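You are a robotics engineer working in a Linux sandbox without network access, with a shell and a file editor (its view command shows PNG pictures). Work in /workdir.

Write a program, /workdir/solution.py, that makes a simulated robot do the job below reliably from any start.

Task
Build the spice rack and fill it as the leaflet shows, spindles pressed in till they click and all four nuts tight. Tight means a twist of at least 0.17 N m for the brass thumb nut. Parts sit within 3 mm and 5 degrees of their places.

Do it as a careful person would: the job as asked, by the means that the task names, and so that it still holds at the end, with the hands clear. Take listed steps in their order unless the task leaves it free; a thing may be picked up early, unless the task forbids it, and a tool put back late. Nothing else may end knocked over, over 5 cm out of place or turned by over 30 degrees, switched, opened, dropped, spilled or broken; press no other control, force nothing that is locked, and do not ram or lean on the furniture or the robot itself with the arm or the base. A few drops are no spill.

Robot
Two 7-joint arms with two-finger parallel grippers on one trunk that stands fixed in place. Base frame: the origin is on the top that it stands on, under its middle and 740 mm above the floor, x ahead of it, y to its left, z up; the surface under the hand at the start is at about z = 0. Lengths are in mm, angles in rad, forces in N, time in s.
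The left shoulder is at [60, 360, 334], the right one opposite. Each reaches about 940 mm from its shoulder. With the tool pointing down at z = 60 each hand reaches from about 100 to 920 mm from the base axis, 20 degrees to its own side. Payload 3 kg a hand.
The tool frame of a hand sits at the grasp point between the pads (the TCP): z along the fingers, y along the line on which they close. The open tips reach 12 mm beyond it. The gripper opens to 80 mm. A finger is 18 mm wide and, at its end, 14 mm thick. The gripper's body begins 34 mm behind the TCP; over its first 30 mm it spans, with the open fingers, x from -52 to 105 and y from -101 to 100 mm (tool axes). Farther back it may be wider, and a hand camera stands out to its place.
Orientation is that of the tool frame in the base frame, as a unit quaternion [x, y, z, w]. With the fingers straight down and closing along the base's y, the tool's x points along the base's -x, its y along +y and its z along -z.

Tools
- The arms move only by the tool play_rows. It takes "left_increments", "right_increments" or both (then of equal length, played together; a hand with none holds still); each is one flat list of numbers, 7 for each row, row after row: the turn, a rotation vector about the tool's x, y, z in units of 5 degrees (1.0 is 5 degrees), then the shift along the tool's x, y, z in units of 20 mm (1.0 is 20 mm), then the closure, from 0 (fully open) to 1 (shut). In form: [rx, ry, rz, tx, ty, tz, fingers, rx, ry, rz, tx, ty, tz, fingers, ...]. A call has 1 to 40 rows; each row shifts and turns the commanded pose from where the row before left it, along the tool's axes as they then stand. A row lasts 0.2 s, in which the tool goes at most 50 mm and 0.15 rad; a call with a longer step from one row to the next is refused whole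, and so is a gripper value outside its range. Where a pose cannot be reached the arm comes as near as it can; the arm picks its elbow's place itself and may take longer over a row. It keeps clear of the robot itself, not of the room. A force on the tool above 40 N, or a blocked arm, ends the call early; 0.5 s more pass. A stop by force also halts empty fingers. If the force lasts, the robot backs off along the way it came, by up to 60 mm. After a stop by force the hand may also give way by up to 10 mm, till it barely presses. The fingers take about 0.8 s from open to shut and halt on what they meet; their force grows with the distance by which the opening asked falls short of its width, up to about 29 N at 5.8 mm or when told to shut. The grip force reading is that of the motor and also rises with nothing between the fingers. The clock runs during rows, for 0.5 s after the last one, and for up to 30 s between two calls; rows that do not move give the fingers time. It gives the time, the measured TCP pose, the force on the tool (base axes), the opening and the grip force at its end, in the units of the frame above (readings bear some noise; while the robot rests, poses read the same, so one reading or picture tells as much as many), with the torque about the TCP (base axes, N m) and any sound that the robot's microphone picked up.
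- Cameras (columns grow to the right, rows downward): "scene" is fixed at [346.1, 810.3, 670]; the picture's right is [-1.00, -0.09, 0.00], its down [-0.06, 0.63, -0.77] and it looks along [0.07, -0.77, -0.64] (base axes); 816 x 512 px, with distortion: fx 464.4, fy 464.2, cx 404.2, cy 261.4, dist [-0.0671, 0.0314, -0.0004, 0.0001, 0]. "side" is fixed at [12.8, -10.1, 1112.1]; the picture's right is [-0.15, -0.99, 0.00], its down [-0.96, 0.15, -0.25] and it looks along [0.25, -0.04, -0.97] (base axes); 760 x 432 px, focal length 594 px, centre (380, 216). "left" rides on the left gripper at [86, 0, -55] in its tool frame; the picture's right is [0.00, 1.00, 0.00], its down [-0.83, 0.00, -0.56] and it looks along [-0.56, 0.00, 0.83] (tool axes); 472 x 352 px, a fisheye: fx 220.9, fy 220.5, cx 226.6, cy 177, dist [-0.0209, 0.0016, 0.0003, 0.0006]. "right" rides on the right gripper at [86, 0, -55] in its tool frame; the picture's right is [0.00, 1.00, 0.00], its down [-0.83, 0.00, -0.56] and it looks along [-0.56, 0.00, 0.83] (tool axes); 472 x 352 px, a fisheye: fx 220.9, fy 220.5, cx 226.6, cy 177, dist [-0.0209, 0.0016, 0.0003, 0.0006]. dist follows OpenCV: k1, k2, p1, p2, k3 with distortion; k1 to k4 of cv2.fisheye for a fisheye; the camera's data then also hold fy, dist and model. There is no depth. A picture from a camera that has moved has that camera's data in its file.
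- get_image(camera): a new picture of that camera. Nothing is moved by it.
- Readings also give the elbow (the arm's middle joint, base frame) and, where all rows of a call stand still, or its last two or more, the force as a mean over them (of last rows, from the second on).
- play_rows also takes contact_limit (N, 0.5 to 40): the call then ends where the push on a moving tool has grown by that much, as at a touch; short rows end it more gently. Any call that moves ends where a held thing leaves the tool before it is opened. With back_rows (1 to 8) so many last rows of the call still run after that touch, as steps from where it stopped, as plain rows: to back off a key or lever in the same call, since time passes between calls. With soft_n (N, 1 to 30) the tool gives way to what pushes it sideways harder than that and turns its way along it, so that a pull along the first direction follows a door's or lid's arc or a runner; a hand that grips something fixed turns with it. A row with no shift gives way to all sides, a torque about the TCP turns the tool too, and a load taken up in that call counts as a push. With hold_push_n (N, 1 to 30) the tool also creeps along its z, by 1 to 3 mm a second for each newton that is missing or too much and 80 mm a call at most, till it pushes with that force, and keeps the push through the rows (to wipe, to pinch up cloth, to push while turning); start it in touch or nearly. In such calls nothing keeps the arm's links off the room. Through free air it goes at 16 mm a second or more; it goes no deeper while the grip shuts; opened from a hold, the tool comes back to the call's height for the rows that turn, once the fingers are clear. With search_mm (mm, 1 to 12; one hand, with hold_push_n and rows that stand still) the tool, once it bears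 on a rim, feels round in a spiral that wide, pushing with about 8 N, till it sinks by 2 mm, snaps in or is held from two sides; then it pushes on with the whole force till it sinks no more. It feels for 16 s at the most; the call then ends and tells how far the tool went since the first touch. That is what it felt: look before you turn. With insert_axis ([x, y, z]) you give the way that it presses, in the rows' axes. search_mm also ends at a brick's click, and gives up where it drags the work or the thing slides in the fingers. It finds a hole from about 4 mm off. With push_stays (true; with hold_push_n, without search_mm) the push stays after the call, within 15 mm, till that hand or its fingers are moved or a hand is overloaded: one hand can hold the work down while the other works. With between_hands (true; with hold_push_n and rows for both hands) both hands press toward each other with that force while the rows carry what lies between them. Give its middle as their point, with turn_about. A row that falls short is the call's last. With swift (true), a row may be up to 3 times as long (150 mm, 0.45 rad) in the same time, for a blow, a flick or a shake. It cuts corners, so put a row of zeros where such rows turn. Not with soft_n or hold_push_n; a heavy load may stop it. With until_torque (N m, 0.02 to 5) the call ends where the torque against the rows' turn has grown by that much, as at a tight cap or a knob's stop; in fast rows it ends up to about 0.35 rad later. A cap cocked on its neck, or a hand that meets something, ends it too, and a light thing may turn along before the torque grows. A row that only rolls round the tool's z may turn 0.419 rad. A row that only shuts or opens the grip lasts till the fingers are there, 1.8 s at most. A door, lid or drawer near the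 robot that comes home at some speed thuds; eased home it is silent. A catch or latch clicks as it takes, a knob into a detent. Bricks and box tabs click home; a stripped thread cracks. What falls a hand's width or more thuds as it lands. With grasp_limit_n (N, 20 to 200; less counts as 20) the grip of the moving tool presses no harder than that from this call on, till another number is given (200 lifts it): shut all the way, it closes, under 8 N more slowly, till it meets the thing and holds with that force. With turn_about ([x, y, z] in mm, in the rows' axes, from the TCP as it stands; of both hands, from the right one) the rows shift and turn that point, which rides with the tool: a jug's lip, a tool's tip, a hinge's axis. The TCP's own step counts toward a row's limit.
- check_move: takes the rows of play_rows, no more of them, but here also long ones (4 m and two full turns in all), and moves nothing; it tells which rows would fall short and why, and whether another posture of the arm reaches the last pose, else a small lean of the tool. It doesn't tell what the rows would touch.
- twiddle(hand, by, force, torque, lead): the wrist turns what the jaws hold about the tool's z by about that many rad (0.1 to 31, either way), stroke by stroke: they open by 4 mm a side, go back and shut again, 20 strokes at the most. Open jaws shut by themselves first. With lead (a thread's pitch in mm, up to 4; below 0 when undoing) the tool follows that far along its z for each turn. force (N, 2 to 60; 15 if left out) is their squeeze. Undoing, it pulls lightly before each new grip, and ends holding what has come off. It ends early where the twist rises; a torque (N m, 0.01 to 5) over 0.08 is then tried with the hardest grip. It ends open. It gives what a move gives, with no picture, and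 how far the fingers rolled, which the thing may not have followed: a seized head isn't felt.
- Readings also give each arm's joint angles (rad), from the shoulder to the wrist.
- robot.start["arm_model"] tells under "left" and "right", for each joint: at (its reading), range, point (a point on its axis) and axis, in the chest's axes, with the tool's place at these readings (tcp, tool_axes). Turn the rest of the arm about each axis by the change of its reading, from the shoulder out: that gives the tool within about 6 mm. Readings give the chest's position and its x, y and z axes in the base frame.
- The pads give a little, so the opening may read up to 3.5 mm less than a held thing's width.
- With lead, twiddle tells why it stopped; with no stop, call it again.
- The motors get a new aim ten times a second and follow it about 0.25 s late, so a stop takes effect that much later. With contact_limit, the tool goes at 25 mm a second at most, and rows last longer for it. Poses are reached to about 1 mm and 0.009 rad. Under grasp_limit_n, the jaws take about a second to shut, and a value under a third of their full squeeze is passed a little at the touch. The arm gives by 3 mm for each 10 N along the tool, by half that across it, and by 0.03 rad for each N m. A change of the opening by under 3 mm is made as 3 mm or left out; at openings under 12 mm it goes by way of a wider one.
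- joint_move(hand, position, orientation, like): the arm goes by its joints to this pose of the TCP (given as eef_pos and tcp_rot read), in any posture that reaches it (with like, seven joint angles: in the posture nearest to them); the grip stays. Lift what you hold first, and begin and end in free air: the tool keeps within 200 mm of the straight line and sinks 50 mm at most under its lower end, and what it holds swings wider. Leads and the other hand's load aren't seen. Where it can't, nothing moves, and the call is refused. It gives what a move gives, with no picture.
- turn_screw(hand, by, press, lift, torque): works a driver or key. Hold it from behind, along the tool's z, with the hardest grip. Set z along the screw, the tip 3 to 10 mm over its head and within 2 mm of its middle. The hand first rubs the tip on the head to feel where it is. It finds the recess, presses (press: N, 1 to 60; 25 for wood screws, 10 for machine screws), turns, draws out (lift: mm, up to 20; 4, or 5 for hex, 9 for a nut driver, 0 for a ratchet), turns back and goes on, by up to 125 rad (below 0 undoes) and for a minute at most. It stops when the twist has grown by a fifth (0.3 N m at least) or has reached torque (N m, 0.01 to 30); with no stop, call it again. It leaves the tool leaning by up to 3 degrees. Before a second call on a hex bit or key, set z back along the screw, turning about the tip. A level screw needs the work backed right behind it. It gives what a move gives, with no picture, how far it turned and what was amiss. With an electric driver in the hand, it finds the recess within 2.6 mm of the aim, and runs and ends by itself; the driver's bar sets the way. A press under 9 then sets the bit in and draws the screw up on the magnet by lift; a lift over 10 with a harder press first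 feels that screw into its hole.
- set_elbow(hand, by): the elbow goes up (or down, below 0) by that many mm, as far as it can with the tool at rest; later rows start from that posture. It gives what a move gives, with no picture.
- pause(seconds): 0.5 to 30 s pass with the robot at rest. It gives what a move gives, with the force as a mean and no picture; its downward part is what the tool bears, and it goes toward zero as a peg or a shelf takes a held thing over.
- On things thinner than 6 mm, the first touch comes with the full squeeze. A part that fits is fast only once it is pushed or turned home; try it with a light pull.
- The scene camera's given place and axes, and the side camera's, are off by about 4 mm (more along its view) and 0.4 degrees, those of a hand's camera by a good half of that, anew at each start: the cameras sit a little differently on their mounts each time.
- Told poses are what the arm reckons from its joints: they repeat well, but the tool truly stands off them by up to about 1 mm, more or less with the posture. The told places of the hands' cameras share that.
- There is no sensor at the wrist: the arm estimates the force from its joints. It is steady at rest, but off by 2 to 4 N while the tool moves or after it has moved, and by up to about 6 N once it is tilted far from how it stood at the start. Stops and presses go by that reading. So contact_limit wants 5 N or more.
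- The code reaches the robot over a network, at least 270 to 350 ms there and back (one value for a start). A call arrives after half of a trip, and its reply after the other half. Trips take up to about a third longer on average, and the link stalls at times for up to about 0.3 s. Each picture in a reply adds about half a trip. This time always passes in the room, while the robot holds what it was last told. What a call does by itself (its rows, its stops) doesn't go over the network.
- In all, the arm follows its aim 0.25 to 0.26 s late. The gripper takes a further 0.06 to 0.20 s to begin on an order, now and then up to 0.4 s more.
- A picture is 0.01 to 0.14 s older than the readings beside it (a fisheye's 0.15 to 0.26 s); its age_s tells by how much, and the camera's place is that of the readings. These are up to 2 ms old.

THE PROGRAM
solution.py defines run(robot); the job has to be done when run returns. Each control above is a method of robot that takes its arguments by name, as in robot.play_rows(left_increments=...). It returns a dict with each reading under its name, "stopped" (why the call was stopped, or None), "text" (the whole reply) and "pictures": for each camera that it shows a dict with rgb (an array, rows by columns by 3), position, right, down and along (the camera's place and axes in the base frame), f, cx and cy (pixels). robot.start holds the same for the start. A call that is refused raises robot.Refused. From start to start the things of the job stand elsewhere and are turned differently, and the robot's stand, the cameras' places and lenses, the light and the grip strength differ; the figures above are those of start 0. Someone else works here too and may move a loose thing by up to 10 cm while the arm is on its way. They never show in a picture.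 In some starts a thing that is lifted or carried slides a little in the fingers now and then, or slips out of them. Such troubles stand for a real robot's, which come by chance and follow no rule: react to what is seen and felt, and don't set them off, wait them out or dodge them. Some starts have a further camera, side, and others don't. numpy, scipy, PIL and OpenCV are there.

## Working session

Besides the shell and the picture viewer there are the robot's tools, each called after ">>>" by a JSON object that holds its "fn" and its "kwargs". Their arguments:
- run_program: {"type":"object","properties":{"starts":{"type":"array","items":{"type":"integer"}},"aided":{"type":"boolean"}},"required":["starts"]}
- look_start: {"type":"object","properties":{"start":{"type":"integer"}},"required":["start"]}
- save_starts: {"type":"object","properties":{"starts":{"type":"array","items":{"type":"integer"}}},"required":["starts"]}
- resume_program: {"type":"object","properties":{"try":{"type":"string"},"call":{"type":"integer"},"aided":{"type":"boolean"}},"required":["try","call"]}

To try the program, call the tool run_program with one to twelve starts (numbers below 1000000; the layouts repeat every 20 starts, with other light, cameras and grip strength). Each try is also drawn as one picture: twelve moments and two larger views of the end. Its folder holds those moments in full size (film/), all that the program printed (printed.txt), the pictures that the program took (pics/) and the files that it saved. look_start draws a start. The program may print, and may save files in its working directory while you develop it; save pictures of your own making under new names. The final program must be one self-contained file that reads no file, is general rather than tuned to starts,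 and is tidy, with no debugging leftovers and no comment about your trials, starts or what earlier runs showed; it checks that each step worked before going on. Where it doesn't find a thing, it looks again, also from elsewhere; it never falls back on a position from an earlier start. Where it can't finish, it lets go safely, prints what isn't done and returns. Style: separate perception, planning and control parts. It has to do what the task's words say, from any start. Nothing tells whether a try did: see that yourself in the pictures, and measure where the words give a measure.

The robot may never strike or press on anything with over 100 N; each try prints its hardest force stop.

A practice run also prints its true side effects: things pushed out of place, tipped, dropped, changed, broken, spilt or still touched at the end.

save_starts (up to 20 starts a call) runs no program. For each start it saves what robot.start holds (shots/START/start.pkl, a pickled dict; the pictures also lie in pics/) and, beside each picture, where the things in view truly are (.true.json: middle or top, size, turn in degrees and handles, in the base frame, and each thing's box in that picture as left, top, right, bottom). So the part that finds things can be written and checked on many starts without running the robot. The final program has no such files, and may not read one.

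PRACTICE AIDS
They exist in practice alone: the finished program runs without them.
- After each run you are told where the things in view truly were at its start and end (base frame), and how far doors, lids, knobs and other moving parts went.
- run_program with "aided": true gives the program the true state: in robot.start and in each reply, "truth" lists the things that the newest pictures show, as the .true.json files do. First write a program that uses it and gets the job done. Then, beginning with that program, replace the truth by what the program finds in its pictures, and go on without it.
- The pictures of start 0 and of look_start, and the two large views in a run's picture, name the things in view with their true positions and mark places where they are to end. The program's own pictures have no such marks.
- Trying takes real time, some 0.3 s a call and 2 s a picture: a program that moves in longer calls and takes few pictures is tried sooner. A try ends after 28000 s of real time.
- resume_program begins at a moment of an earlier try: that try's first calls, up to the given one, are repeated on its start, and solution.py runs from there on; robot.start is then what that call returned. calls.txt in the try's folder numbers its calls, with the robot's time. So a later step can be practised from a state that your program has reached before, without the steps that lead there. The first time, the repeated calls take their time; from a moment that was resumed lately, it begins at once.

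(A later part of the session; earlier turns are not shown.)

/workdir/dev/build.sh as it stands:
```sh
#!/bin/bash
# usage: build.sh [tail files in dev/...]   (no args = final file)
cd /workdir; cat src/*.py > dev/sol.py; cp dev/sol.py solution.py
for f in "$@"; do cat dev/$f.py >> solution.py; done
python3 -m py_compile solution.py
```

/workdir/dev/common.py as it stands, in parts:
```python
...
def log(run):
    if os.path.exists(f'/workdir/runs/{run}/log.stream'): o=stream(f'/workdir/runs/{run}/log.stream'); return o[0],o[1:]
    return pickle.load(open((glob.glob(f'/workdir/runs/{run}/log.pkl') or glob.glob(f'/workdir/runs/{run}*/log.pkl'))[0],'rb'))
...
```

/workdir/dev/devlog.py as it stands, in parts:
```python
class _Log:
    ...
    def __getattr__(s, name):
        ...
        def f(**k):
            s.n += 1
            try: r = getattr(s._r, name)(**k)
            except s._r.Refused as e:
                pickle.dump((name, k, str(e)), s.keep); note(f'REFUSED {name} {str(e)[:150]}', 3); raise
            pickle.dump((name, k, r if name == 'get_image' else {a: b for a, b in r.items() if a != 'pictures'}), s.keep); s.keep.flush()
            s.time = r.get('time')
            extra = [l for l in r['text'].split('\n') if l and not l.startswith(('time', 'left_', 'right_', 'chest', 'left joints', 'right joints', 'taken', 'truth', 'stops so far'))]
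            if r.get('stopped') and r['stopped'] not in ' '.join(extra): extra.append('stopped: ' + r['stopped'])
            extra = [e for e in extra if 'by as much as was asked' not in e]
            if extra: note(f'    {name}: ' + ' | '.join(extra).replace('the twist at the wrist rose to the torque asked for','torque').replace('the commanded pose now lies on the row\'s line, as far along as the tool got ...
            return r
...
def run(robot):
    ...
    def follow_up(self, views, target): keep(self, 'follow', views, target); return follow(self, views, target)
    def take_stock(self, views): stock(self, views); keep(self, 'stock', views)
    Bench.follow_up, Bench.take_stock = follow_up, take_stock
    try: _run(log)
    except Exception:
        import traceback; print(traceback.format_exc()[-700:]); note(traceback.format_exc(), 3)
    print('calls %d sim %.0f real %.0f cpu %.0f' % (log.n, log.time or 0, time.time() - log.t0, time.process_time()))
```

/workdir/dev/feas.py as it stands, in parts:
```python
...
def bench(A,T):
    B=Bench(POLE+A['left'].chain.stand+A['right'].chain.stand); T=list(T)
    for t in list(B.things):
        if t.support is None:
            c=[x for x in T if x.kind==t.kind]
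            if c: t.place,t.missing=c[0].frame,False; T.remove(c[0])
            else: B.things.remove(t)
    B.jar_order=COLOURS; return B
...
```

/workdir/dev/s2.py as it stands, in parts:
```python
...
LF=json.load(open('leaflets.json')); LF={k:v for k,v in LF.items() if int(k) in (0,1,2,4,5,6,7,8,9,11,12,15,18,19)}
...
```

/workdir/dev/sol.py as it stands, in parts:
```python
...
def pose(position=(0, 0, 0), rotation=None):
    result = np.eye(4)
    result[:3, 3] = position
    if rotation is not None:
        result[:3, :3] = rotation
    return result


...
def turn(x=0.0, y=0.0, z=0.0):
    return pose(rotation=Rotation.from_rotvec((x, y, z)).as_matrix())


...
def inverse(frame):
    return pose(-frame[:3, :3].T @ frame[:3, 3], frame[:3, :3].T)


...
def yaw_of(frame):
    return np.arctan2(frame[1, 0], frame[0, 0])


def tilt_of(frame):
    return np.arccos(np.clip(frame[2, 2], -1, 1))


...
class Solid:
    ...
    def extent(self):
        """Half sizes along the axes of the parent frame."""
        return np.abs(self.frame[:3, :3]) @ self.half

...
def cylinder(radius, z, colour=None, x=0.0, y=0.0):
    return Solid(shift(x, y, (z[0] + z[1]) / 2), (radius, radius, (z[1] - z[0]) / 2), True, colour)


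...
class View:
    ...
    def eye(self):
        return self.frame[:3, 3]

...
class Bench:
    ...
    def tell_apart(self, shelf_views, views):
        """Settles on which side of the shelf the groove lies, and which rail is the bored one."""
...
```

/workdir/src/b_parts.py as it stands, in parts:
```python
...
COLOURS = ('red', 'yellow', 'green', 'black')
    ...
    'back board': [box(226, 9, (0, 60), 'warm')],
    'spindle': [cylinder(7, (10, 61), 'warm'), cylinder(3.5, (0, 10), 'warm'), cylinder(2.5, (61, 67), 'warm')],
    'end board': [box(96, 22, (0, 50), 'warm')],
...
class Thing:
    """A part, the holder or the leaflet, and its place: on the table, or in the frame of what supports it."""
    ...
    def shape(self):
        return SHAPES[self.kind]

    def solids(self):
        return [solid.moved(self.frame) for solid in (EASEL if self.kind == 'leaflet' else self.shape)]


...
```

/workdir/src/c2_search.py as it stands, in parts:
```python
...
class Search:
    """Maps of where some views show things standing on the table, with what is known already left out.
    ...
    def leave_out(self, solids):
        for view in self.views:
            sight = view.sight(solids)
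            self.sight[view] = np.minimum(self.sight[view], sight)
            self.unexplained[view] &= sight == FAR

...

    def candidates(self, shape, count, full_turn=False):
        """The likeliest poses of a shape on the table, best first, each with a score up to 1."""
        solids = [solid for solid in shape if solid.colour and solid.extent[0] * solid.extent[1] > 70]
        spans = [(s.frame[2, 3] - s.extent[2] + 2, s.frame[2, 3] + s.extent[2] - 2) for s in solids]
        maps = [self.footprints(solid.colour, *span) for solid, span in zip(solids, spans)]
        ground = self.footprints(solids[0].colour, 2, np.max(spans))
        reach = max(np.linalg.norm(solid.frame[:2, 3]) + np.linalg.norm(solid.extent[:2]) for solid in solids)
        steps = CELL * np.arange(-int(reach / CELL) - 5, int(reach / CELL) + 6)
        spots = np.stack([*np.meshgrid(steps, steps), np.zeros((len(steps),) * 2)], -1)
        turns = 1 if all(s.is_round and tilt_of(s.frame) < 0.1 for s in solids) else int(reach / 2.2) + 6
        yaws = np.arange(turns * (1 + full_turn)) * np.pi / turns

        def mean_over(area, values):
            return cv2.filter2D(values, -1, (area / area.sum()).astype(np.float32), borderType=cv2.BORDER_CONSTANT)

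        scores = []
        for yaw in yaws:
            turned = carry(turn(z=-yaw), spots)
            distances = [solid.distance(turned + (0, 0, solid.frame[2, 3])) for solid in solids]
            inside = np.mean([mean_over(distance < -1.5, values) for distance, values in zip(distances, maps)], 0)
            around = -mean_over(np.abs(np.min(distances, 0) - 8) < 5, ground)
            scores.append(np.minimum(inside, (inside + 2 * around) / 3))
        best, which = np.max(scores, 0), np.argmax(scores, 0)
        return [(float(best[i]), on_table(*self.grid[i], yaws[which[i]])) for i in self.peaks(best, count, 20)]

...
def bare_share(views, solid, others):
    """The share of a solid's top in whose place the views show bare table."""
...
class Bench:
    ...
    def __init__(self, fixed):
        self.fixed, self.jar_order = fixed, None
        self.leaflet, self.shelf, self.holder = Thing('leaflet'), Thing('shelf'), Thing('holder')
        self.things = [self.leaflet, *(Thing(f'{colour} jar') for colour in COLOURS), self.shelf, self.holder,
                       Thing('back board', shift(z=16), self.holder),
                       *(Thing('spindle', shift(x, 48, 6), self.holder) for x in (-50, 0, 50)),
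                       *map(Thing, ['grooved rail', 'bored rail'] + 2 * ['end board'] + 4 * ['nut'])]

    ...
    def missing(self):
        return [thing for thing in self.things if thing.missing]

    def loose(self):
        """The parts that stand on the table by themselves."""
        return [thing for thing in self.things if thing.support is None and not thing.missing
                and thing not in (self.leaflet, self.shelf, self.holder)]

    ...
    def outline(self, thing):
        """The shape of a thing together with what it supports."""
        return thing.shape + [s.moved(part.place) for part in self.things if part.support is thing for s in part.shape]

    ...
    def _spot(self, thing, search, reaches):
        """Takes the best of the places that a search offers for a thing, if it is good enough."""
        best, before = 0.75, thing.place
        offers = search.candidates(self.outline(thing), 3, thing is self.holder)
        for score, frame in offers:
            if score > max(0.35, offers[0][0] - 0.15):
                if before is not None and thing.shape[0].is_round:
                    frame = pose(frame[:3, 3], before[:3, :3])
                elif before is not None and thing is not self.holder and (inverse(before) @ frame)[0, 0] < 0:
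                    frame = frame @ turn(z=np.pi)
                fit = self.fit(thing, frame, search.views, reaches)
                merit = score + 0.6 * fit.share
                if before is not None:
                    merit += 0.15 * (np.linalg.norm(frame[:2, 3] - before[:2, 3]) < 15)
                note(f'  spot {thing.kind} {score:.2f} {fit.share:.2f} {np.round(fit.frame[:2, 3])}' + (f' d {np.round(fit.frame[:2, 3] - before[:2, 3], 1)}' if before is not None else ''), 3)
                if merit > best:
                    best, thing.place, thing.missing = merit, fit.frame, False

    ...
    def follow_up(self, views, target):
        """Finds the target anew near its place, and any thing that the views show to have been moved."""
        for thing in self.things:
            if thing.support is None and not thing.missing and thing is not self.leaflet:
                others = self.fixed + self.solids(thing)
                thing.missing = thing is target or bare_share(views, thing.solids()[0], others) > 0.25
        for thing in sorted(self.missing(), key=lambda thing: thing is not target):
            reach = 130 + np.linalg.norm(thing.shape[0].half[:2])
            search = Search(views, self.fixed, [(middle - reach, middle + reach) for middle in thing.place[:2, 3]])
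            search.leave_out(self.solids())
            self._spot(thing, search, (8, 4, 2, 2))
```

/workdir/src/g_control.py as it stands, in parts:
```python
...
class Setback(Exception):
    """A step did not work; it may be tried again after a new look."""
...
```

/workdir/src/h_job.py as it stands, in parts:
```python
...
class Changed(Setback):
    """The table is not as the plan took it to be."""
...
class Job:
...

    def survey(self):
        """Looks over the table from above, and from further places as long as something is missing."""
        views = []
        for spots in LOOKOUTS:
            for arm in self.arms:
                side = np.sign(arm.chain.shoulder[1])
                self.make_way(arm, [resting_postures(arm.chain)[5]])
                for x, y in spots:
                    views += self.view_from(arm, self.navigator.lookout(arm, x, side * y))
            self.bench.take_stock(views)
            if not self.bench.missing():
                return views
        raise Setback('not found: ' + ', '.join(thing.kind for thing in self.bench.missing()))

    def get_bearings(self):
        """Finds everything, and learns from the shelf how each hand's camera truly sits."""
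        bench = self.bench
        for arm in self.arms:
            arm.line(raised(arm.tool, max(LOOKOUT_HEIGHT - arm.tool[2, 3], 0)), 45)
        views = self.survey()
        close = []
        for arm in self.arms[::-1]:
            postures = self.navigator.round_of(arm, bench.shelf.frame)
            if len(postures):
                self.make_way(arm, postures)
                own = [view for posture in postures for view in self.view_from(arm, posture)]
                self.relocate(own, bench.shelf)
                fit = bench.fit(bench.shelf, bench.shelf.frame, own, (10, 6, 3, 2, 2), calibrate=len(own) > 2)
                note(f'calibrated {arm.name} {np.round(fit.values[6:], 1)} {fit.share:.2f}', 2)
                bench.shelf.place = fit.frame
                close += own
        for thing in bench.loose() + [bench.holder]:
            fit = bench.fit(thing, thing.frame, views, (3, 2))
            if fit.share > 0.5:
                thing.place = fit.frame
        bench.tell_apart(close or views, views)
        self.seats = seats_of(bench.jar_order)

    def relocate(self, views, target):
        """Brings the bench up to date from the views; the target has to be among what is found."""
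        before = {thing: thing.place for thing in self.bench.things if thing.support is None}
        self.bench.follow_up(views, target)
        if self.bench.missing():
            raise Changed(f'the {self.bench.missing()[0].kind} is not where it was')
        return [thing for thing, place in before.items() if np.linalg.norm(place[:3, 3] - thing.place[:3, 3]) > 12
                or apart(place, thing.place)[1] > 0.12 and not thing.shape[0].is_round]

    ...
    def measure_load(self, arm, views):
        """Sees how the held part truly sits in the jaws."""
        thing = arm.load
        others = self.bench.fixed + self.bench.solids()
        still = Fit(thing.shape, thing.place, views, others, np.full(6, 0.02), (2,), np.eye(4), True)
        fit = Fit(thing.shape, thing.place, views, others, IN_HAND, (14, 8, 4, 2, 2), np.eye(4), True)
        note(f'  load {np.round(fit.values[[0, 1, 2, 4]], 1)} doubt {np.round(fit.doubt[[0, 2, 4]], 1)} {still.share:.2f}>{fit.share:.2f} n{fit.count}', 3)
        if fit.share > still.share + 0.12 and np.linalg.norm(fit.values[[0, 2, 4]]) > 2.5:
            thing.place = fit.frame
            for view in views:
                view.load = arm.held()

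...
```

View /workdir/dev/o.png

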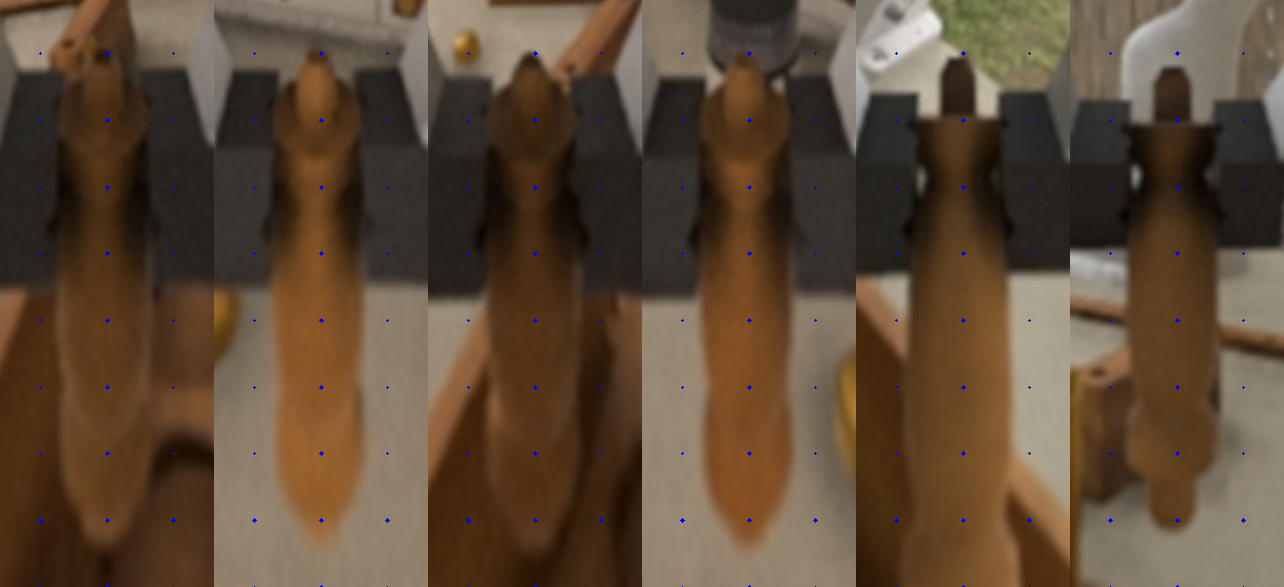

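```bash
cd /workdir; python3 - <<'E'
import re
def sub(f,a,b,n=1):
    s=open(f).read(); assert s.count(a)>=1,(f,a); open(f,'w').write(s.replace(a,b) if n==0 else s.replace(a,b,n))
sub('src/b_parts.py',"[cylinder(7, (10, 61), 'warm'), cylinder(3.5, (0, 10), 'warm'), cylinder(2.5, (61, 67), 'warm')]","[cylinder(6.5, (10, 60), 'warm'), cylinder(3.4, (0, 10), 'warm'), cylinder(2.6, (60, 68), 'warm')]")
f='src/c2_search.py'
sub(f,'''    def candidates(self, shape, count, full_turn=False):
        """The likeliest poses of a shape on the table, best first, each with a score up to 1."""''','''    def candidates(self, shape, count, widest_yaw=np.pi / 2, yaw_before=0.0):
        """The likeliest poses of a shape on the table, best first, each with a score up to 1."""''')
sub(f,'''        turns = 1 if all(s.is_round and tilt_of(s.frame) < 0.1 for s in solids) else int(reach / 2.2) + 6
        yaws = np.arange(turns * (1 + full_turn)) * np.pi / turns
''','''        turns = 0 if all(s.is_round and tilt_of(s.frame) < 0.1 for s in solids) else int(widest_yaw * (reach + 13) / 7)
        yaws = yaw_before + np.arange(-turns, max(turns, 1)) * widest_yaw / max(turns, 1)
        cores = [-min(4, 0.4 * solid.extent[:2].min()) for solid in solids]
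''')
sub(f,"mean_over(distance < -1.5, values) for distance, values in zip(distances, maps)], 0)","mean_over(distance < core, values) for distance, core, values in zip(distances, cores, maps)], 0)")
sub(f,'''    def take_stock(self, views):
        """Searches the whole table for the missing things."""
        search = Search(views, self.fixed)
        search.leave_out(self.solids())
        for thing in self.missing():
''','''    def take_stock(self, views, wanted):
        """Searches the whole table for those of the wanted things that are missing."""
        search = Search(views, self.fixed)
        search.leave_out(self.solids())
        for thing in [thing for thing in wanted if thing.missing]:
''')
sub(f,'''        offers = search.candidates(self.outline(thing), 3, thing is self.holder)
''','''        if before is None:
            offers = search.candidates(self.outline(thing), 3, np.pi if thing is self.holder else np.pi / 2)
        else:
            offers = search.candidates(self.outline(thing), 3, np.pi / 2, yaw_of(before))
''')
sub(f,'''                if before is not None and thing.shape[0].is_round:
                    frame = pose(frame[:3, 3], before[:3, :3])
                elif before is not None and thing is not self.holder and (inverse(before) @ frame)[0, 0] < 0:
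                    frame = frame @ turn(z=np.pi)
''','')
sub(f,'''        for thing in self.things:
            if thing.support is None and not thing.missing and thing is not self.leaflet:
                others = self.fixed + self.solids(thing)
                thing.missing = thing is target or bare_share(views, thing.solids()[0], others) > 0.25
        for thing in sorted(self.missing(), key=lambda thing: thing is not target):
            reach = 130 + np.linalg.norm(thing.shape[0].half[:2])
            search = Search(views, self.fixed, [(middle - reach, middle + reach) for middle in thing.place[:2, 3]])
            search.leave_out(self.solids())
            self._spot(thing, search, (8, 4, 2, 2))
''','''        doubted = [target] if target else []
        for thing in self.things:
            if thing.support is None and not thing.missing and thing not in (self.leaflet, target):
                if bare_share(views, thing.solids()[0], self.fixed + self.solids(thing)) > 0.25:
                    doubted.append(thing)
        for thing in doubted:
            thing.missing = True
        for thing in doubted:
            reach = 130 + np.linalg.norm(thing.shape[0].half[:2])
            search = Search(views, self.fixed, [(middle - reach, middle + reach) for middle in thing.place[:2, 3]])
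            search.leave_out(self.solids())
            self._spot(thing, search, (8, 4, 2, 2))
        return [thing for thing in doubted if thing.missing]
''')
sub(f,"""        self.things = [self.leaflet, *(Thing(f'{colour} jar') for colour in COLOURS), self.shelf, self.holder,
                       Thing(""","""        self.landmarks = [self.leaflet, *(Thing(f'{colour} jar') for colour in COLOURS), self.shelf]
        self.things = [*self.landmarks, self.holder, Thing(""")
f='src/h_job.py'
sub(f,'''    def survey(self):
        """Looks over the table from above, and from further places as long as something is missing."""
        views = []
''','''    def survey(self, wanted):
        """Looks over the table from above, and from further places as long as a wanted thing is missing."""
        views = []
''')
sub(f,'''            self.bench.take_stock(views)
            if not self.bench.missing():
                return views
        raise Setback('not found: ' + ', '.join(thing.kind for thing in self.bench.missing()))
''','''            self.bench.take_stock(views, wanted)
            if not any(thing.missing for thing in wanted):
                return views
        raise Setback('not found: ' + ', '.join(thing.kind for thing in wanted if thing.missing))
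''')
sub(f,"        views = self.survey()\n        close = []","        views = self.survey(bench.landmarks)\n        close = []")
sub(f,'''        for thing in bench.loose() + [bench.holder]:
            fit = bench.fit(thing, thing.frame, views, (3, 2))
            if fit.share > 0.5:
                thing.place = fit.frame
''','''        for thing in bench.loose():
            fit = bench.fit(thing, thing.frame, views, (3, 2))
            if fit.share > 0.5:
                thing.place = fit.frame
        bench.take_stock(views, bench.things)
        if bench.missing():
            views += self.survey(bench.things)
''')
sub(f,"            self.survey()\n","            self.survey(self.bench.things)\n",0)
sub(f,'''if thing.support is None}
        self.bench.follow_up(views, target)
        if self.bench.missing():
            raise Changed(f'the {self.bench.missing()[0].kind} is not where it was')
''','''if thing.support is None and not thing.missing}
        for thing in self.bench.follow_up(views, target):
            raise Changed(f'the {thing.kind} is not where it was')
''')
sub(f,"        if fit.share > still.share + 0.12 and","        if False and fit.share > still.share + 0.12 and")
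sub('dev/devlog.py',"def take_stock(self, views): stock(self, views);","def take_stock(self, views, w): stock(self, views, w);")
sub('dev/devlog.py',"s.time = r.get('time')","s.time = r.get('time') or s.time")
E
dev/build.sh devlog; cat dev/s2.py
```

```text
from common import *
import sol,sys,time
from sol import *
sol.LEVEL=2
LF=json.load(open('leaflets.json')); LF={k:v for k,v in LF.items() if int(k) in (0,1,2,4,5,6,7,8,9,11,12,15,18,19)}
for run in sys.argv[1:]:
  V0,A,st=views(run); V=[v for v in V0 if v.eye[2]>300]; n=int(run.split('start')[1]); T=true_things(n)
  t=time.time(); B=Bench(POLE+A['left'].chain.stand+A['right'].chain.stand); B.take_stock(V)
  print(run,B.jar_order and ''.join(c[0] for c in B.jar_order),[t.kind for t in B.missing()],'%.0fs'%(time.time()-t),end=' ')
  LF[str(n)]=[*B.leaflet.frame[:2,3],yaw_of(B.leaflet.frame)]
  for h in A:
    vs=[v for v in V0 if v.name==h and v.eye[2]<300]
    if len(vs)>2: B.shelf.place=B.fit(B.shelf,B.shelf.frame,vs,(10,6,3,2,2),calibrate=True).frame
  for t in B.things:
    if t.support is None and t is not B.shelf and not t.missing: t.place=B.fit(t,t.frame,V,(3,2)).frame
  B.tell_apart(V0); out=[]
  for t in B.things[1:]:
    if t.missing: continue
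    x=min([x for x in T if x.kind==t.kind],key=lambda x:np.linalg.norm(x.frame[:2,3]-t.frame[:2,3])); d=np.degrees(yaw_of(inverse(x.frame)@t.frame))
    if t.kind not in('shelf','holder'): d=(d+90)%180-90
    out.append('%s %.0f'%(t.kind[:2],np.linalg.norm(x.frame[:2,3]-t.frame[:2,3]))+('' if t.shape[0].is_round else '/%.0f'%d))
  print('  ',', '.join(out))
json.dump(LF,open('leaflets.json','w'))
```

```bash
cd /workdir/dev; python3 - <<'E'
s=open('s2.py').read()
s=s.replace("B.take_stock(V)\n  print(run,B.jar_order and ''.join(c[0] for c in B.jar_order),[t.kind for t in B.missing()],'%.0fs'%(time.time()-t),end=' ')\n","B.take_stock(V,B.landmarks)\n")
s=s.replace("  B.tell_apart(V0); out=[]","  del SC[:]; B.take_stock(V,B.things); print(run,[t.kind for t in B.missing()],'%.0fs'%(time.time()-t0),[' '.join(x.split()[2:4]) for x in SC if 'nut' in x][:10]); B.tell_apart(V0); out=[]")
s=s.replace("t=time.time(); B=","t0=time.time(); B=").replace("sol.LEVEL=2","SC=[]\nsol.note=lambda t,l=1:SC.append(t)").replace("V0,A,st=views(run);","V0,A,st=views(run); V0=[v for v in V0 if v.call<=26 or 90<v.call<112] if run[:3]=='019' else V0;").replace("if v.eye[2]>300]","if v.eye[2]>350]").replace("v.eye[2]<300","v.eye[2]<350")
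s=s.replace("LF[str(n)]","LF[str(n%20)]").replace("; LF={k:v for k,v in LF.items() if int(k) in (0,1,2,4,5,6,7,8,9,11,12,15,18,19)}","")
open('s2.py','w').write(s)
E
(python3 s2.py 019_start25 005_start0 006_start{1,4,5} > a.txt 2>&1 &  python3 s2.py 006_start{6,7,8,9,12} > b.txt 2>&1; wait); cat a.txt b.txt
```

```text
019_start25 [] 14s ['0.98 0.99', '0.97 1.00', '0.97 1.00', '0.97 1.00', '0.97 1.00', '0.94 1.00', '0.97 1.00', '0.94 1.00', '0.94 1.00']
Traceback (most recent call last):
  File "/workdir/dev/s2.py", line 16, in <module>
    del SC[:]; B.take_stock(V,B.things); print(run,[t.kind for t in B.missing()],'%.0fs'%(time.time()-t0),[' '.join(x.split()[2:4]) for x in SC if 'nut' in x][:10]); B.tell_apart(V0); out=[]
                                                                                                                                                                      ~~~~~~~~~~~~^^^^
TypeError: Bench.tell_apart() missing 1 required positional argument: 'views'
006_start6 [] 18s ['0.97 1.00', '0.96 1.00', '0.96 1.00', '0.96 1.00', '0.96 1.00', '0.95 1.00', '0.96 1.00', '0.95 1.00', '0.95 1.00']
Traceback (most recent call last):
  File "/workdir/dev/s2.py", line 16, in <module>
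    del SC[:]; B.take_stock(V,B.things); print(run,[t.kind for t in B.missing()],'%.0fs'%(time.time()-t0),[' '.join(x.split()[2:4]) for x in SC if 'nut' in x][:10]); B.tell_apart(V0); out=[]
                                                                                                                                                                      ~~~~~~~~~~~~^^^^
TypeError: Bench.tell_apart() missing 1 required positional argument: 'views'
```

```bash
cd /workdir/dev; sed -i 's/B.tell_apart(V0)/B.tell_apart(V0,V)/; s/\[. ..join(x.split()\[2:4\]) for x in SC if .nut. in x\]\[:10\]/[x.split()[2] for x in SC if "nut" in x][-3:]/' s2.py
(python3 s2.py 019_start25 005_start0 006_start{1,4,5} > a.txt 2>&1 &  python3 s2.py 006_start{6,7,8,9,12} > b.txt 2>&1; wait); cat a.txt b.txt
```

```text
019_start25 [] 13s ['0.97', '0.94', '0.94']
   re 1, ye 1, gr 1, bl 1, sh 1/0, ho 2/-0, ba 2/-0, sp 2, sp 2, sp 2, bo 1/-0, gr 1/-1, en 2/-0, en 1/0, nu 0, nu 217, nu 1, nu 1
005_start0 [] 18s ['0.96', '0.96', '0.96']
   re 1, ye 1, gr 0, bl 0, sh 1/0, ho 0/-0, ba 0/-0, sp 0, sp 0, sp 1, bo 1/0, gr 1/-0, en 1/0, en 0/-0, nu 1, nu 98, nu 1, nu 1
006_start1 [] 18s ['0.97', '0.96', '0.96']
   re 2, ye 2, gr 4, bl 2, sh 1/-0, ho 2/0, ba 2/0, sp 3, sp 3, sp 2, gr 1/-1, bo 1/-0, en 1/-0, en 2/-0, nu 1, nu 146, nu 0, nu 1
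006_start4 [] 14s ['0.95', '0.93', '0.93']
   re 1, ye 0, gr 1, bl 1, sh 1/-1, ho 0/0, ba 0/0, sp 0, sp 1, sp 1, bo 0/0, gr 1/0, en 1/-1, en 1/-0, nu 1, nu 1, nu 258, nu 1
006_start5 [] 14s ['0.95', '0.93', '0.95']
   re 1, ye 0, gr 1, bl 1, sh 0/1, ho 1/-0, ba 1/-0, sp 0, sp 1, sp 1, gr 1/-1, bo 0/-0, en 1/-0, en 1/-0, nu 216, nu 0, nu 0, nu 1
006_start6 [] 17s ['0.96', '0.95', '0.95']
   re 1, ye 0, gr 1, bl 2, sh 1/-0, ho 2/-1, ba 2/-1, sp 2, sp 2, sp 2, bo 2/0, gr 1/0, en 1/0, en 1/-0, nu 114, nu 1, nu 1, nu 1
006_start7 [] 17s ['0.87', '0.86', '0.86']
   re 1, ye 5, gr 1, bl 1, sh 0/-0, ho 0/-0, ba 0/-0, sp 1, sp 1, sp 1, bo 4/0, gr 5/0, en 1/1, en 5/-2, nu 5, nu 1, nu 84, nu 4
006_start8 [] 16s ['0.95', '0.94', '0.94']
   re 1, ye 1, gr 1, bl 1, sh 1/0, ho 0/-0, ba 0/-0, sp 0, sp 0, sp 0, bo 1/0, gr 2/0, en 2/-0, en 1/-1, nu 2, nu 2, nu 296, nu 1
006_start9 [] 15s ['0.95', '0.94', '0.94']
   re 4, ye 0, gr 4, bl 4, sh 0/-0, ho 4/-0, ba 4/-0, sp 4, sp 4, sp 4, bo 1/-1, gr 1/-1, en 4/1, en 6/-1, nu 1, nu 1, nu 3, nu 188
006_start12 [] 12s ['0.96', '0.94', '0.94']
   re 1, ye 0, gr 1, bl 1, sh 0/0, ho 0/0, ba 0/0, sp 0, sp 0, sp 0, bo 1/0, gr 1/0, en 1/0, en 1/-0, nu 1, nu 73, nu 2, nu 0
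```

>>> {"fn": "run_program", "kwargs": {"starts": [25], "aided": true}}

```text
start 25: the program ran to its end; ended at 1625 s after 487 calls; force stops 1, the hardest at 40 N; side effects: none; picture: runs/020_start25/film.png
truly, at the start (base frame, mm): rack shelf board middle [304.0, -175.0, 45.0], turned 91.0 degrees; end board middle [219.0, 65.0, 25.0], turned -4.0 degrees; end board middle [211.0, -658.0, 25.0], turned 65.0 degrees; bored rail middle [169.0, 200.0, 5.0], turned 2.0 degrees; grooved rail middle [463.0, 222.0, 5.0], turned -10.0 degrees; back board middle [365.0, -500.0, 46.0], turned 16.0 degrees; paprika jar middle [435.0, -293.0, 46.0], turned 48.0 degrees; turmeric jar middle [454.0, 82.0, 46.0], turned -27.0 degrees; oregano jar middle [196.0, -395.0, 46.0], turned -108.0 degrees; pepper jar middle [483.0, -92.0, 46.0], turned 116.0 degrees; gallery spindle middle [304.0, -467.0, 40.0], turned -74.0 degrees; gallery spindle middle [352.0, -454.0, 40.0], turned -74.0 degrees; gallery spindle middle [400.0, -440.0, 40.0], turned -74.0 degrees; brass thumb nut middle [326.0, 96.0, 9.0], turned 74.0 degrees; brass thumb nut middle [368.0, 42.0, 9.0], turned 121.0 degrees; brass thumb nut middle [64.0, 112.0, 9.0], turned 78.0 degrees
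truly, at the end (base frame, mm): rack shelf board middle [296.0, -157.0, 45.0], turned 89.0 degrees; end board middle [297.0, -30.0, 43.0], turned -91.0 degrees; end board middle [294.0, -284.0, 43.0], turned 89.0 degrees; bored rail middle [333.0, -158.0, 73.0], turned 89.0 degrees; grooved rail middle [258.0, -157.0, 73.0], turned 89.0 degrees; back board middle [257.0, -157.0, 42.0], turned 89.0 degrees; paprika jar middle [294.0, -242.0, 56.0], turned 32.0 degrees; turmeric jar middle [295.0, -185.0, 56.0], turned -88.0 degrees; oregano jar middle [196.0, -395.0, 46.0], turned -108.0 degrees; pepper jar middle [483.0, -92.0, 46.0], turned 116.0 degrees; gallery spindle middle [334.0, -102.0, 42.0], turned 119.0 degrees; gallery spindle middle [334.0, -158.0, 42.0], turned -30.0 degrees; gallery spindle middle [333.0, -214.0, 42.0], turned -46.0 degrees; brass thumb nut middle [332.0, -285.0, 86.0], turned 69.0 degrees; brass thumb nut middle [259.0, -30.0, 86.0], turned 0.0 degrees; brass thumb nut middle [256.0, -284.0, 86.0], turned 62.0 degrees
[185] SETBACK the end board did not go in
[187] SETBACK the right arm was stopped on its way: None
[212] SETBACK the end board slipped out of the jaws
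[471] SETBACK the left arm was stopped on its way: None
[473] SETBACK the left arm was stopped on its way: None
[475] SETBACK the left arm was stopped on its way: None
[477] SETBACK the left arm was stopped on its way: None
[479] SETBACK the left arm was stopped on its way: None
[481] SETBACK the left arm was stopped on its way: None
[483] SETBACK the left arm was stopped on its way: None
Stopped, because the left arm was stopped on its way: None.
Not done: green jar, black jar
calls 487 sim 1625 real 1282 cpu 121
```

```bash
cd /workdir; grep -v "spot " runs/020_start25/notes.txt | cut -c1-200 | sed -n '14,150p'
```

```text
[89 179s]     play_rows: heard: snap
[89 179s]   down [-0.4 -0.   0.3]
[91 182s] spindle by right cost 1.0 tilt 0.2 x 0
[99 197s]   grip 12.6 miss [ 0.1  0.2 -0.1]
[107 209s]   load [ 0.4  0.2  0.5 -2.4] doubt [3.2 1.9 2.9] 0.88>1.00 n42
[109 215s]     play_rows: heard: snap
[109 215s]   down [ 0.4 -0.1  0.2]
[111 218s] spindle by left cost 1.4 tilt 0.5 x 0
[124 246s]   grip 12.6 miss [0.3 0.3 0.2]
[132 258s]   load [ 0.2  0.6  0.4 -3.7] doubt [2.2 1.3 4.9] 0.52>0.91 n54
[134 264s]   down [-0.9  0.   1.4]
[135 266s]     play_rows: heard: snap
[135 266s]   pushed 0.4
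[137 270s] end board by right cost 0.2 tilt 0.0 x 0
[149 293s]   grip 21.2 miss [ 0.2 -0.6  0.6]
[157 304s]   load [-0.8  0.6  0.8  0.8] doubt [0.5 0.7 0.8] 0.67>1.00 n186
[159 311s]     play_rows: stopped in row 18 (right hand): the force on the tool passed its limit at 40 N (the readings are from after the stop); the commanded pose is now the measured one
[159 311s]   down [ 0.   0.1 -0.2]
[161 314s] end board by right cost 2.8 tilt 0.1 x 0
[170 330s]   grip 21.4 miss [-0.5  0.1  0.3]
[174 337s] REFUSED joint_move it found no way there; nothing moved
[180 349s]   load [-1.2  0.5  0.3  0.6] doubt [0.6 0.8 0.9] 0.55>0.99 n147
[182 356s]     play_rows: right hand out of reach, approached as far as the arm can: row 17 (row 17: joint 1, 7 at its end (1 is at the shoulder); short by 6.0 mm and 0.0 rad)
[182 356s]   down [ 0.3 -0.6  7.7]
[183 369s]     play_rows: right hand out of reach, approached as far as the arm can: row 2 (row 2: joint 1, 7 at its end (1 is at the shoulder); short by 0.0 mm and 0.0 rad)
[184 370s]     play_rows: right hand out of reach, approached as far as the arm can: row 1 (row 1: joint 1, 7 at its end (1 is at the shoulder); short by 4.0 mm and 0.0 rad)
[184 370s]   felt [ 0.2 -0.5  6. ]
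[185 372s] SETBACK the end board did not go in
[186 372s] REFUSED joint_move it found no way there; nothing moved
[187 378s] SETBACK the right arm was stopped on its way: None
[188 378s] REFUSED joint_move it found no way there; nothing moved
[194 391s]   load [-1.   0.6  0.3  1. ] doubt [0.5 0.7 0.5] 0.44>1.00 n338
[196 395s]   down [ 0.3  0.3 -0.4]
[198 399s] end board by left cost 0.8 tilt 0.0 x 0
[210 420s]   grip 21.6 miss [ 0.1 -0.1 -0. ]
[212 424s]     play_rows: heard: thud | stopped in row 5 (left hand): the held thing left the tool; the commanded pose is now the measured one
[212 424s] SETBACK the end board slipped out of the jaws
[236 460s] end board by left cost 1.1 tilt 0.0 x 0
[248 484s]   grip 21.6 miss [-0.2 -0.5  0.2]
[255 495s]   load [-1.1  1.   1.   0.5] doubt [0.4 0.6 0.7] 0.28>0.99 n160
[257 503s]   down [-0.1  0.1 -0.2]
[259 506s] grooved rail by left cost 0.2 tilt 0.0 x -50
[267 521s]   grip 19.0 miss [-0.3 -0.4 -0.2]
[275 533s]   load [ 0.1  0.7  2.5 -0.8] doubt [0.3 1.9 2.5] 0.66>0.91 n86
[277 539s]   down [0.4 0.  0.2]
[279 542s] bored rail by right cost 0.9 tilt 0.0 x -50
[292 567s]   grip 19.2 miss [-0.6  0.6 -0.4]
[300 582s]   load [-1.7  0.2  0.7  8.3] doubt [0.2 1.4 2.6] 0.25>0.87 n46
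[302 589s]   down [-0.4  0.8  0.2]
[304 592s] nut by left cost 0.1 tilt 0.0 x 0
[319 622s]   grip 20.8 miss [-0.1 -0.1  0.3]
[327 633s]   load [-2.5  0.3  3.3  1.3] doubt [1.6 1.3 7.1] 0.06>0.95 n19
[329 640s]   down [ 0.2 -0.4  5.5]
[331 693s]     twiddle: fingers rolled: 16.005 | strokes: 6
[331 693s]   nut 16.0 [ 1.9  4.9 -1.1]
[333 754s]     twiddle: fingers rolled: 16.005 | strokes: 6
[333 754s]   nut 32.0 [ 3.   8.  -1.9]
[335 792s]     twiddle: fingers rolled: 5.864 | strokes: 4 | stopped: torque
[335 792s]   nut 37.9 [ 0.3  7.  -2.5]
[336 821s]     twiddle: fingers rolled: 1.03 | strokes: 4 | stopped: torque
[337 822s] nut by left cost 0.2 tilt 0.0 x 0
[347 839s]   grip 20.2 miss [-0.1  0.1  0.1]
[355 851s]   load [ 4.7  0.1 -5.2 -1.6] doubt [1.4 1.1 7.8] 0.48>0.71 n28
[357 858s]   down [-0.2 -0.3  8. ]
[359 920s]     twiddle: fingers rolled: 16.005 | strokes: 7
[359 920s]   nut 16.0 [-0.1  1.3 -2.3]
[361 980s]     twiddle: fingers rolled: 16.005 | strokes: 7
[361 980s]   nut 32.0 [ 0.4  2.6 -4. ]
[363 1016s]     twiddle: fingers rolled: 5.672 | strokes: 5 | stopped: torque
[363 1016s]   nut 37.7 [ 2.2  2.2 -5. ]
[364 1029s]     twiddle: fingers rolled: 0.035 | strokes: 2 | stopped: torque
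[365 1030s] nut by left cost 0.9 tilt 0.0 x 0
[374 1044s]   grip 21.0 miss [-0.2 -0.  -0.6]
[382 1055s]   load [-5.6  0.3  4.6 -0.6] doubt [1.6 1.2 6.5] 0.11>0.95 n21
[384 1063s]   down [-0.4 -0.3 10. ]
[385 1080s]     play_rows: the left tool went since the first touch: [-2.7, 0.8, -4.1]
[385 1080s]   felt [ 0.5 -3.3  5.4]
[387 1144s]     twiddle: fingers rolled: 16.005 | strokes: 7
[387 1144s]   nut 16.0 [ 0.4  1.2 -2.4]
[389 1206s]     twiddle: fingers rolled: 16.005 | strokes: 7
[389 1206s]   nut 32.0 [ 0.6  2.  -5. ]
[391 1242s]     twiddle: fingers rolled: 5.655 | strokes: 5 | stopped: torque
[391 1242s]   nut 37.7 [ 1.1  1.2 -4.3]
[392 1254s]     twiddle: fingers rolled: 0.035 | strokes: 2 | stopped: torque
[393 1255s] nut by left cost 3.4 tilt 0.0 x 0
[404 1291s]   grip 20.8 miss [ 0.3 -0.3 -0. ]
[409 1300s] REFUSED joint_move it found no way there; nothing moved
[415 1313s]   load [-6.5  0.5  3.7  0.1] doubt [1.6 1.2 6.6] 0.55>1.00 n25
[417 1321s]   down [-0.2  0.1 10.2]
[418 1338s]     play_rows: the left tool went since the first touch: [0.6, 2.0, -4.5]
[418 1338s]   felt [-2.   0.2  5.4]
[420 1402s]     twiddle: fingers rolled: 16.005 | strokes: 7
[420 1402s]   nut 16.0 [-3.3  1.2 -1.4]
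[422 1464s]     twiddle: fingers rolled: 16.005 | strokes: 7
[422 1464s]   nut 32.0 [ 0.5  2.2 -2.9]
[424 1501s]     twiddle: fingers rolled: 5.829 | strokes: 5 | stopped: torque
[424 1501s]   nut 37.8 [ 0.5  0.1 -3.8]
[425 1513s]     twiddle: fingers rolled: 0.035 | strokes: 2 | stopped: torque
[426 1514s] red jar by left cost 0.1 tilt 0.0 x 0
[435 1529s]   grip 43.4 miss [-0.1 -0.2  0.1]
[443 1542s]   load [-0.2  0.2  0.7 -0.2] doubt [4.5 2.  5.9] 0.62>0.78 n23
[445 1550s]   down [-0.2  0.5  0.2]
[447 1554s] yellow jar by left cost 0.4 tilt 0.0 x 0
[455 1567s]   grip 43.2 miss [ 0.4  0.4 -0.4]
[463 1578s]   load [-0.5  0.3  1.  -1.1] doubt [4.5 1.9 5.5] 0.89>1.00 n19
[465 1587s]   down [0.1 0.3 0.1]
[467 1590s] green jar by left cost 2.0 tilt 0.1 x 0
[470 1594s] REFUSED joint_move it found no way there; nothing moved
[471 1600s]     play_rows: left hand out of reach, approached as far as the arm can: row 14 (row 14: the arm would meet the other arm; short by 13.0 mm and 0.035 rad)
[471 1600s] SETBACK the left arm was stopped on its way: None
[471 1600s] green jar by left cost 2.0 tilt 0.1 x 0
[472 1600s] REFUSED joint_move it found no way there; nothing moved
[473 1603s]     play_rows: left hand out of reach, approached as far as the arm can: row 1 (row 1: the arm would meet the other arm; short by 11.0 mm and 0.035 rad)
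[473 1603s] SETBACK the left arm was stopped on its way: None
[473 1603s] green jar by left cost 2.0 tilt 0.1 x 0
[474 1603s] REFUSED joint_move it found no way there; nothing moved
[475 1605s]     play_rows: left hand out of reach, approached as far as the arm can: row 1 (row 1: the arm would meet the other arm; short by 12.0 mm and 0.035 rad)
[475 1605s] SETBACK the left arm was stopped on its way: None
[475 1605s] green jar by left cost 2.0 tilt 0.1 x 0
[476 1605s] REFUSED joint_move it found no way there; nothing moved
[477 1608s]     play_rows: left hand out of reach, approached as far as the arm can: row 1 (row 1: the arm would meet the other arm; short by 12.0 mm and 0.035 rad)
[477 1608s] SETBACK the left arm was stopped on its way: None
[477 1608s] green jar by left cost 2.0 tilt 0.1 x 0
[478 1608s] REFUSED joint_move it found no way there; nothing moved
[479 1610s]     play_rows: left hand out of reach, approached as far as the arm can: row 1 (row 1: the arm would meet the other arm; short by 12.0 mm and 0.035 rad)
[479 1610s] SETBACK the left arm was stopped on its way: None
[479 1610s] green jar by left cost 2.0 tilt 0.1 x 0
[480 1610s] REFUSED joint_move it found no way there; nothing moved
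[481 1613s]     play_rows: left hand out of reach, approached as far as the arm can: row 1 (row 1: the arm would meet the other arm; short by 12.0 mm and 0.035 rad)
[481 1613s] SETBACK the left arm was stopped on its way: None
[481 1613s] green jar by left cost 2.0 tilt 0.1 x 0
[482 1613s] REFUSED joint_move it found no way there; nothing moved
[483 1615s]     play_rows: left hand out of reach, approached as far as the arm can: row 1 (row 1: the arm would meet the other arm; short by 12.0 mm and 0.035 rad)
[483 1615s] SETBACK the left arm was stopped on its way: None
```

View /workdir/runs/020_start25/film.png

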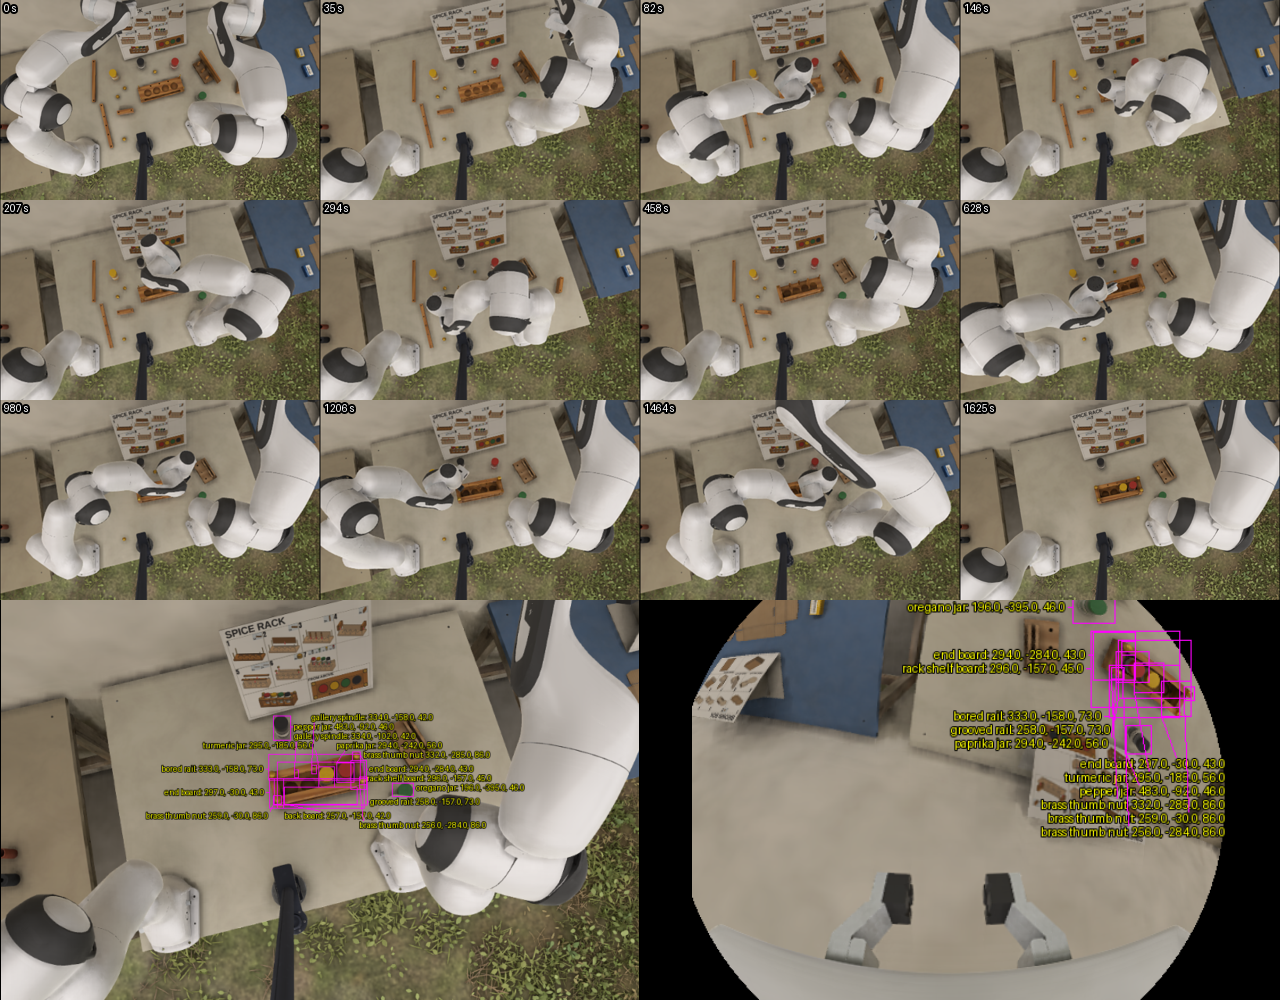

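```bash
cd /workdir/dev; cat > q2.py <<'E'
from common import *
import sol
st,it=log('020_start25')
for c in (158,159,211,212,213,181,182):
    n,k,r=it[c-1]; h='left' if 'left_increments' in k else 'right'
    print(c,n,len(k.get(h+'_increments',[]))//7,{a:b for a,b in k.items() if 'incr' not in a},r['time'],r[h+'_eef_pos'],r[h+'_ft_force'],r[h+'_ft_torque'],r[h+'_opening'],r[h+'_grip_force'],r[h+'_joint angles'])
print(it[156][2]['truth'][:3])
print(list(it[158][2].keys()))
print(st['arm_model']['right']['range'])
E
python3 q2.py; grep -A1 "spot shelf" ../runs/020_start25/notes.txt | grep spot\ shelf | awk '{k=$1; if(k!=p)print; p=k}' | cut -c1-80
```

```text
158 play_rows 1 {} 306.6 [300.6, -48.0, 147.5] [-0.1, 0.1, -0.8] [0.07, -0.18, 0.08] 21.2 42.6 [0.815, -0.089, 0.101, 2.745, 0.017, 0.485, 0.874]
159 play_rows 18 {'contact_limit': 8} 311.2 [300.2, -47.5, 62.4] [-0.6, -0.8, -0.3] [0.18, -0.23, 0.14] 21.2 43.4 [0.904, 0.201, 0.009, 2.726, -0.014, 0.215, 0.899]
211 play_rows 4 {} 421.9 [201.1, 61.9, 63.6] [-0.7, 1.1, -2.4] [-0.12, -0.23, -0.07] 21.6 42.9 [1.117, 0.093, 0.01, 2.925, -0.003, 0.12, -0.974]
212 play_rows 5 {} 423.7 [200.7, 62.1, 151.9] [0.6, 1.6, -1.7] [-0.16, -0.02, -0.19] 0.0 33.7 [1.108, -0.288, 0.024, 2.948, 0.016, 0.478, -0.986]
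213 play_rows 1 {} 425.1 [200.7, 62.1, 151.9] [0.8, 1.3, -1.5] [-0.14, -0.01, -0.19] 30.0 0.0 [1.108, -0.288, 0.024, 2.946, 0.016, 0.478, -0.986]
181 play_rows 1 {} 352.3 [307.4, -299.8, 147.5] [-0.3, -1.0, 0.5] [0.17, -0.21, 0.0] 21.6 42.3 [1.593, -0.269, -1.105, 2.772, 2.464, -0.48, 1.07]
182 play_rows 18 {'contact_limit': 8} 356.5 [307.4, -299.2, 70.1] [1.9, -1.3, -0.9] [0.07, -0.03, 0.04] 21.6 42.5 [2.876, -0.108, -2.253, 2.962, 1.682, -0.145, 2.042]
[{'name': 'rack shelf board', 'centre': [304.0, -174.0, 45.0], 'size': [276.0, 96.0, 89.0], 'yaw': 92.0, 'tilt': 0, 'foot_top_z': [0.0, 89.0]}, {'name': 'end board', 'centre': [301.0, -46.0, 133.0], 'size': [22.0, 96.0, 50.0], 'yaw': -88.0, 'tilt': 0, 'foot_top_z': [108.0, 158.0]}, {'name': 'end board', 'centre': [211.0, -658.0, 25.0], 'size': [22.0, 96.0, 50.0], 'yaw': 65.0, 'tilt': 0, 'foot_top_z': [0.0, 50.0]}]
['stopped', 'text', 'time', 'left_eef_pos', 'left_tcp_rot', 'left_ft_force', 'left_ft_torque', 'left_opening', 'left_grip_force', 'left_joint angles', 'left_elbow', 'right_eef_pos', 'right_tcp_rot', 'right_ft_force', 'right_ft_torque', 'right_opening', 'right_grip_force', 'right_joint angles', 'right_elbow', "right joints allow a turn about the tool's z of", 'chest position', 'chest axes', 'stops so far', 'stopped in row 18 (right hand)', 'truth']
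[[-2.86234, 2.86234], [-1.72788, 1.72788], [-2.86234, 2.86234], [0.10472, 3.03687], [-2.86234, 2.86234], [-0.57596, 3.12414], [-3.64774, 2.07694]]
[26 38s]   spot shelf 0.84 0.63 [ 307. -176.]
[35 61s]   spot shelf 0.88 0.37 [ 305. -178.] d [-1.4 -1.4]
[47 86s]   spot shelf 0.85 0.50 [ 302. -177.] d [-1.7 -1.9]
[67 140s]   spot shelf 0.81 1.00 [ 303. -176.] d [-0.9 -1.1]
[87 174s]   spot shelf 0.96 0.95 [ 304. -175.] d [0.3 1. ]
[107 209s]   spot shelf 0.97 0.88 [ 303. -175.] d [-0.1  0.3]
[132 258s]   spot shelf 0.85 0.70 [ 304. -174.] d [1.  0.4]
[157 304s]   spot shelf 0.88 0.99 [ 303. -175.] d [-1.3 -0.5]
[180 349s]   spot shelf 0.88 0.76 [ 303. -173.] d [0.3 1.9]
[255 495s]   spot shelf 0.80 0.67 [ 304. -173.] d [ 1.1 -0.1]
[275 533s]   spot shelf 0.74 0.95 [ 305. -172.] d [0.4 1. ]
[300 582s]   spot shelf 0.77 0.89 [ 304. -173.] d [-1.  -0.8]
[327 633s]   spot shelf 0.68 1.00 [ 305. -172.] d [0.9 0.9]
[355 851s]   spot shelf 0.75 0.75 [ 295. -166.] d [-10.1   6.1]
[382 1055s]   spot shelf 0.65 0.72 [ 294. -163.] d [-0.7  2.5]
[415 1313s]   spot shelf 0.58 0.94 [ 296. -161.] d [2.2 1.9]
[443 1542s]   spot shelf 0.84 0.81 [ 296. -157.] d [-0.5  3.9]
[463 1578s]   spot shelf 0.93 0.92 [ 296. -156.] d [0.  0.8]
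```

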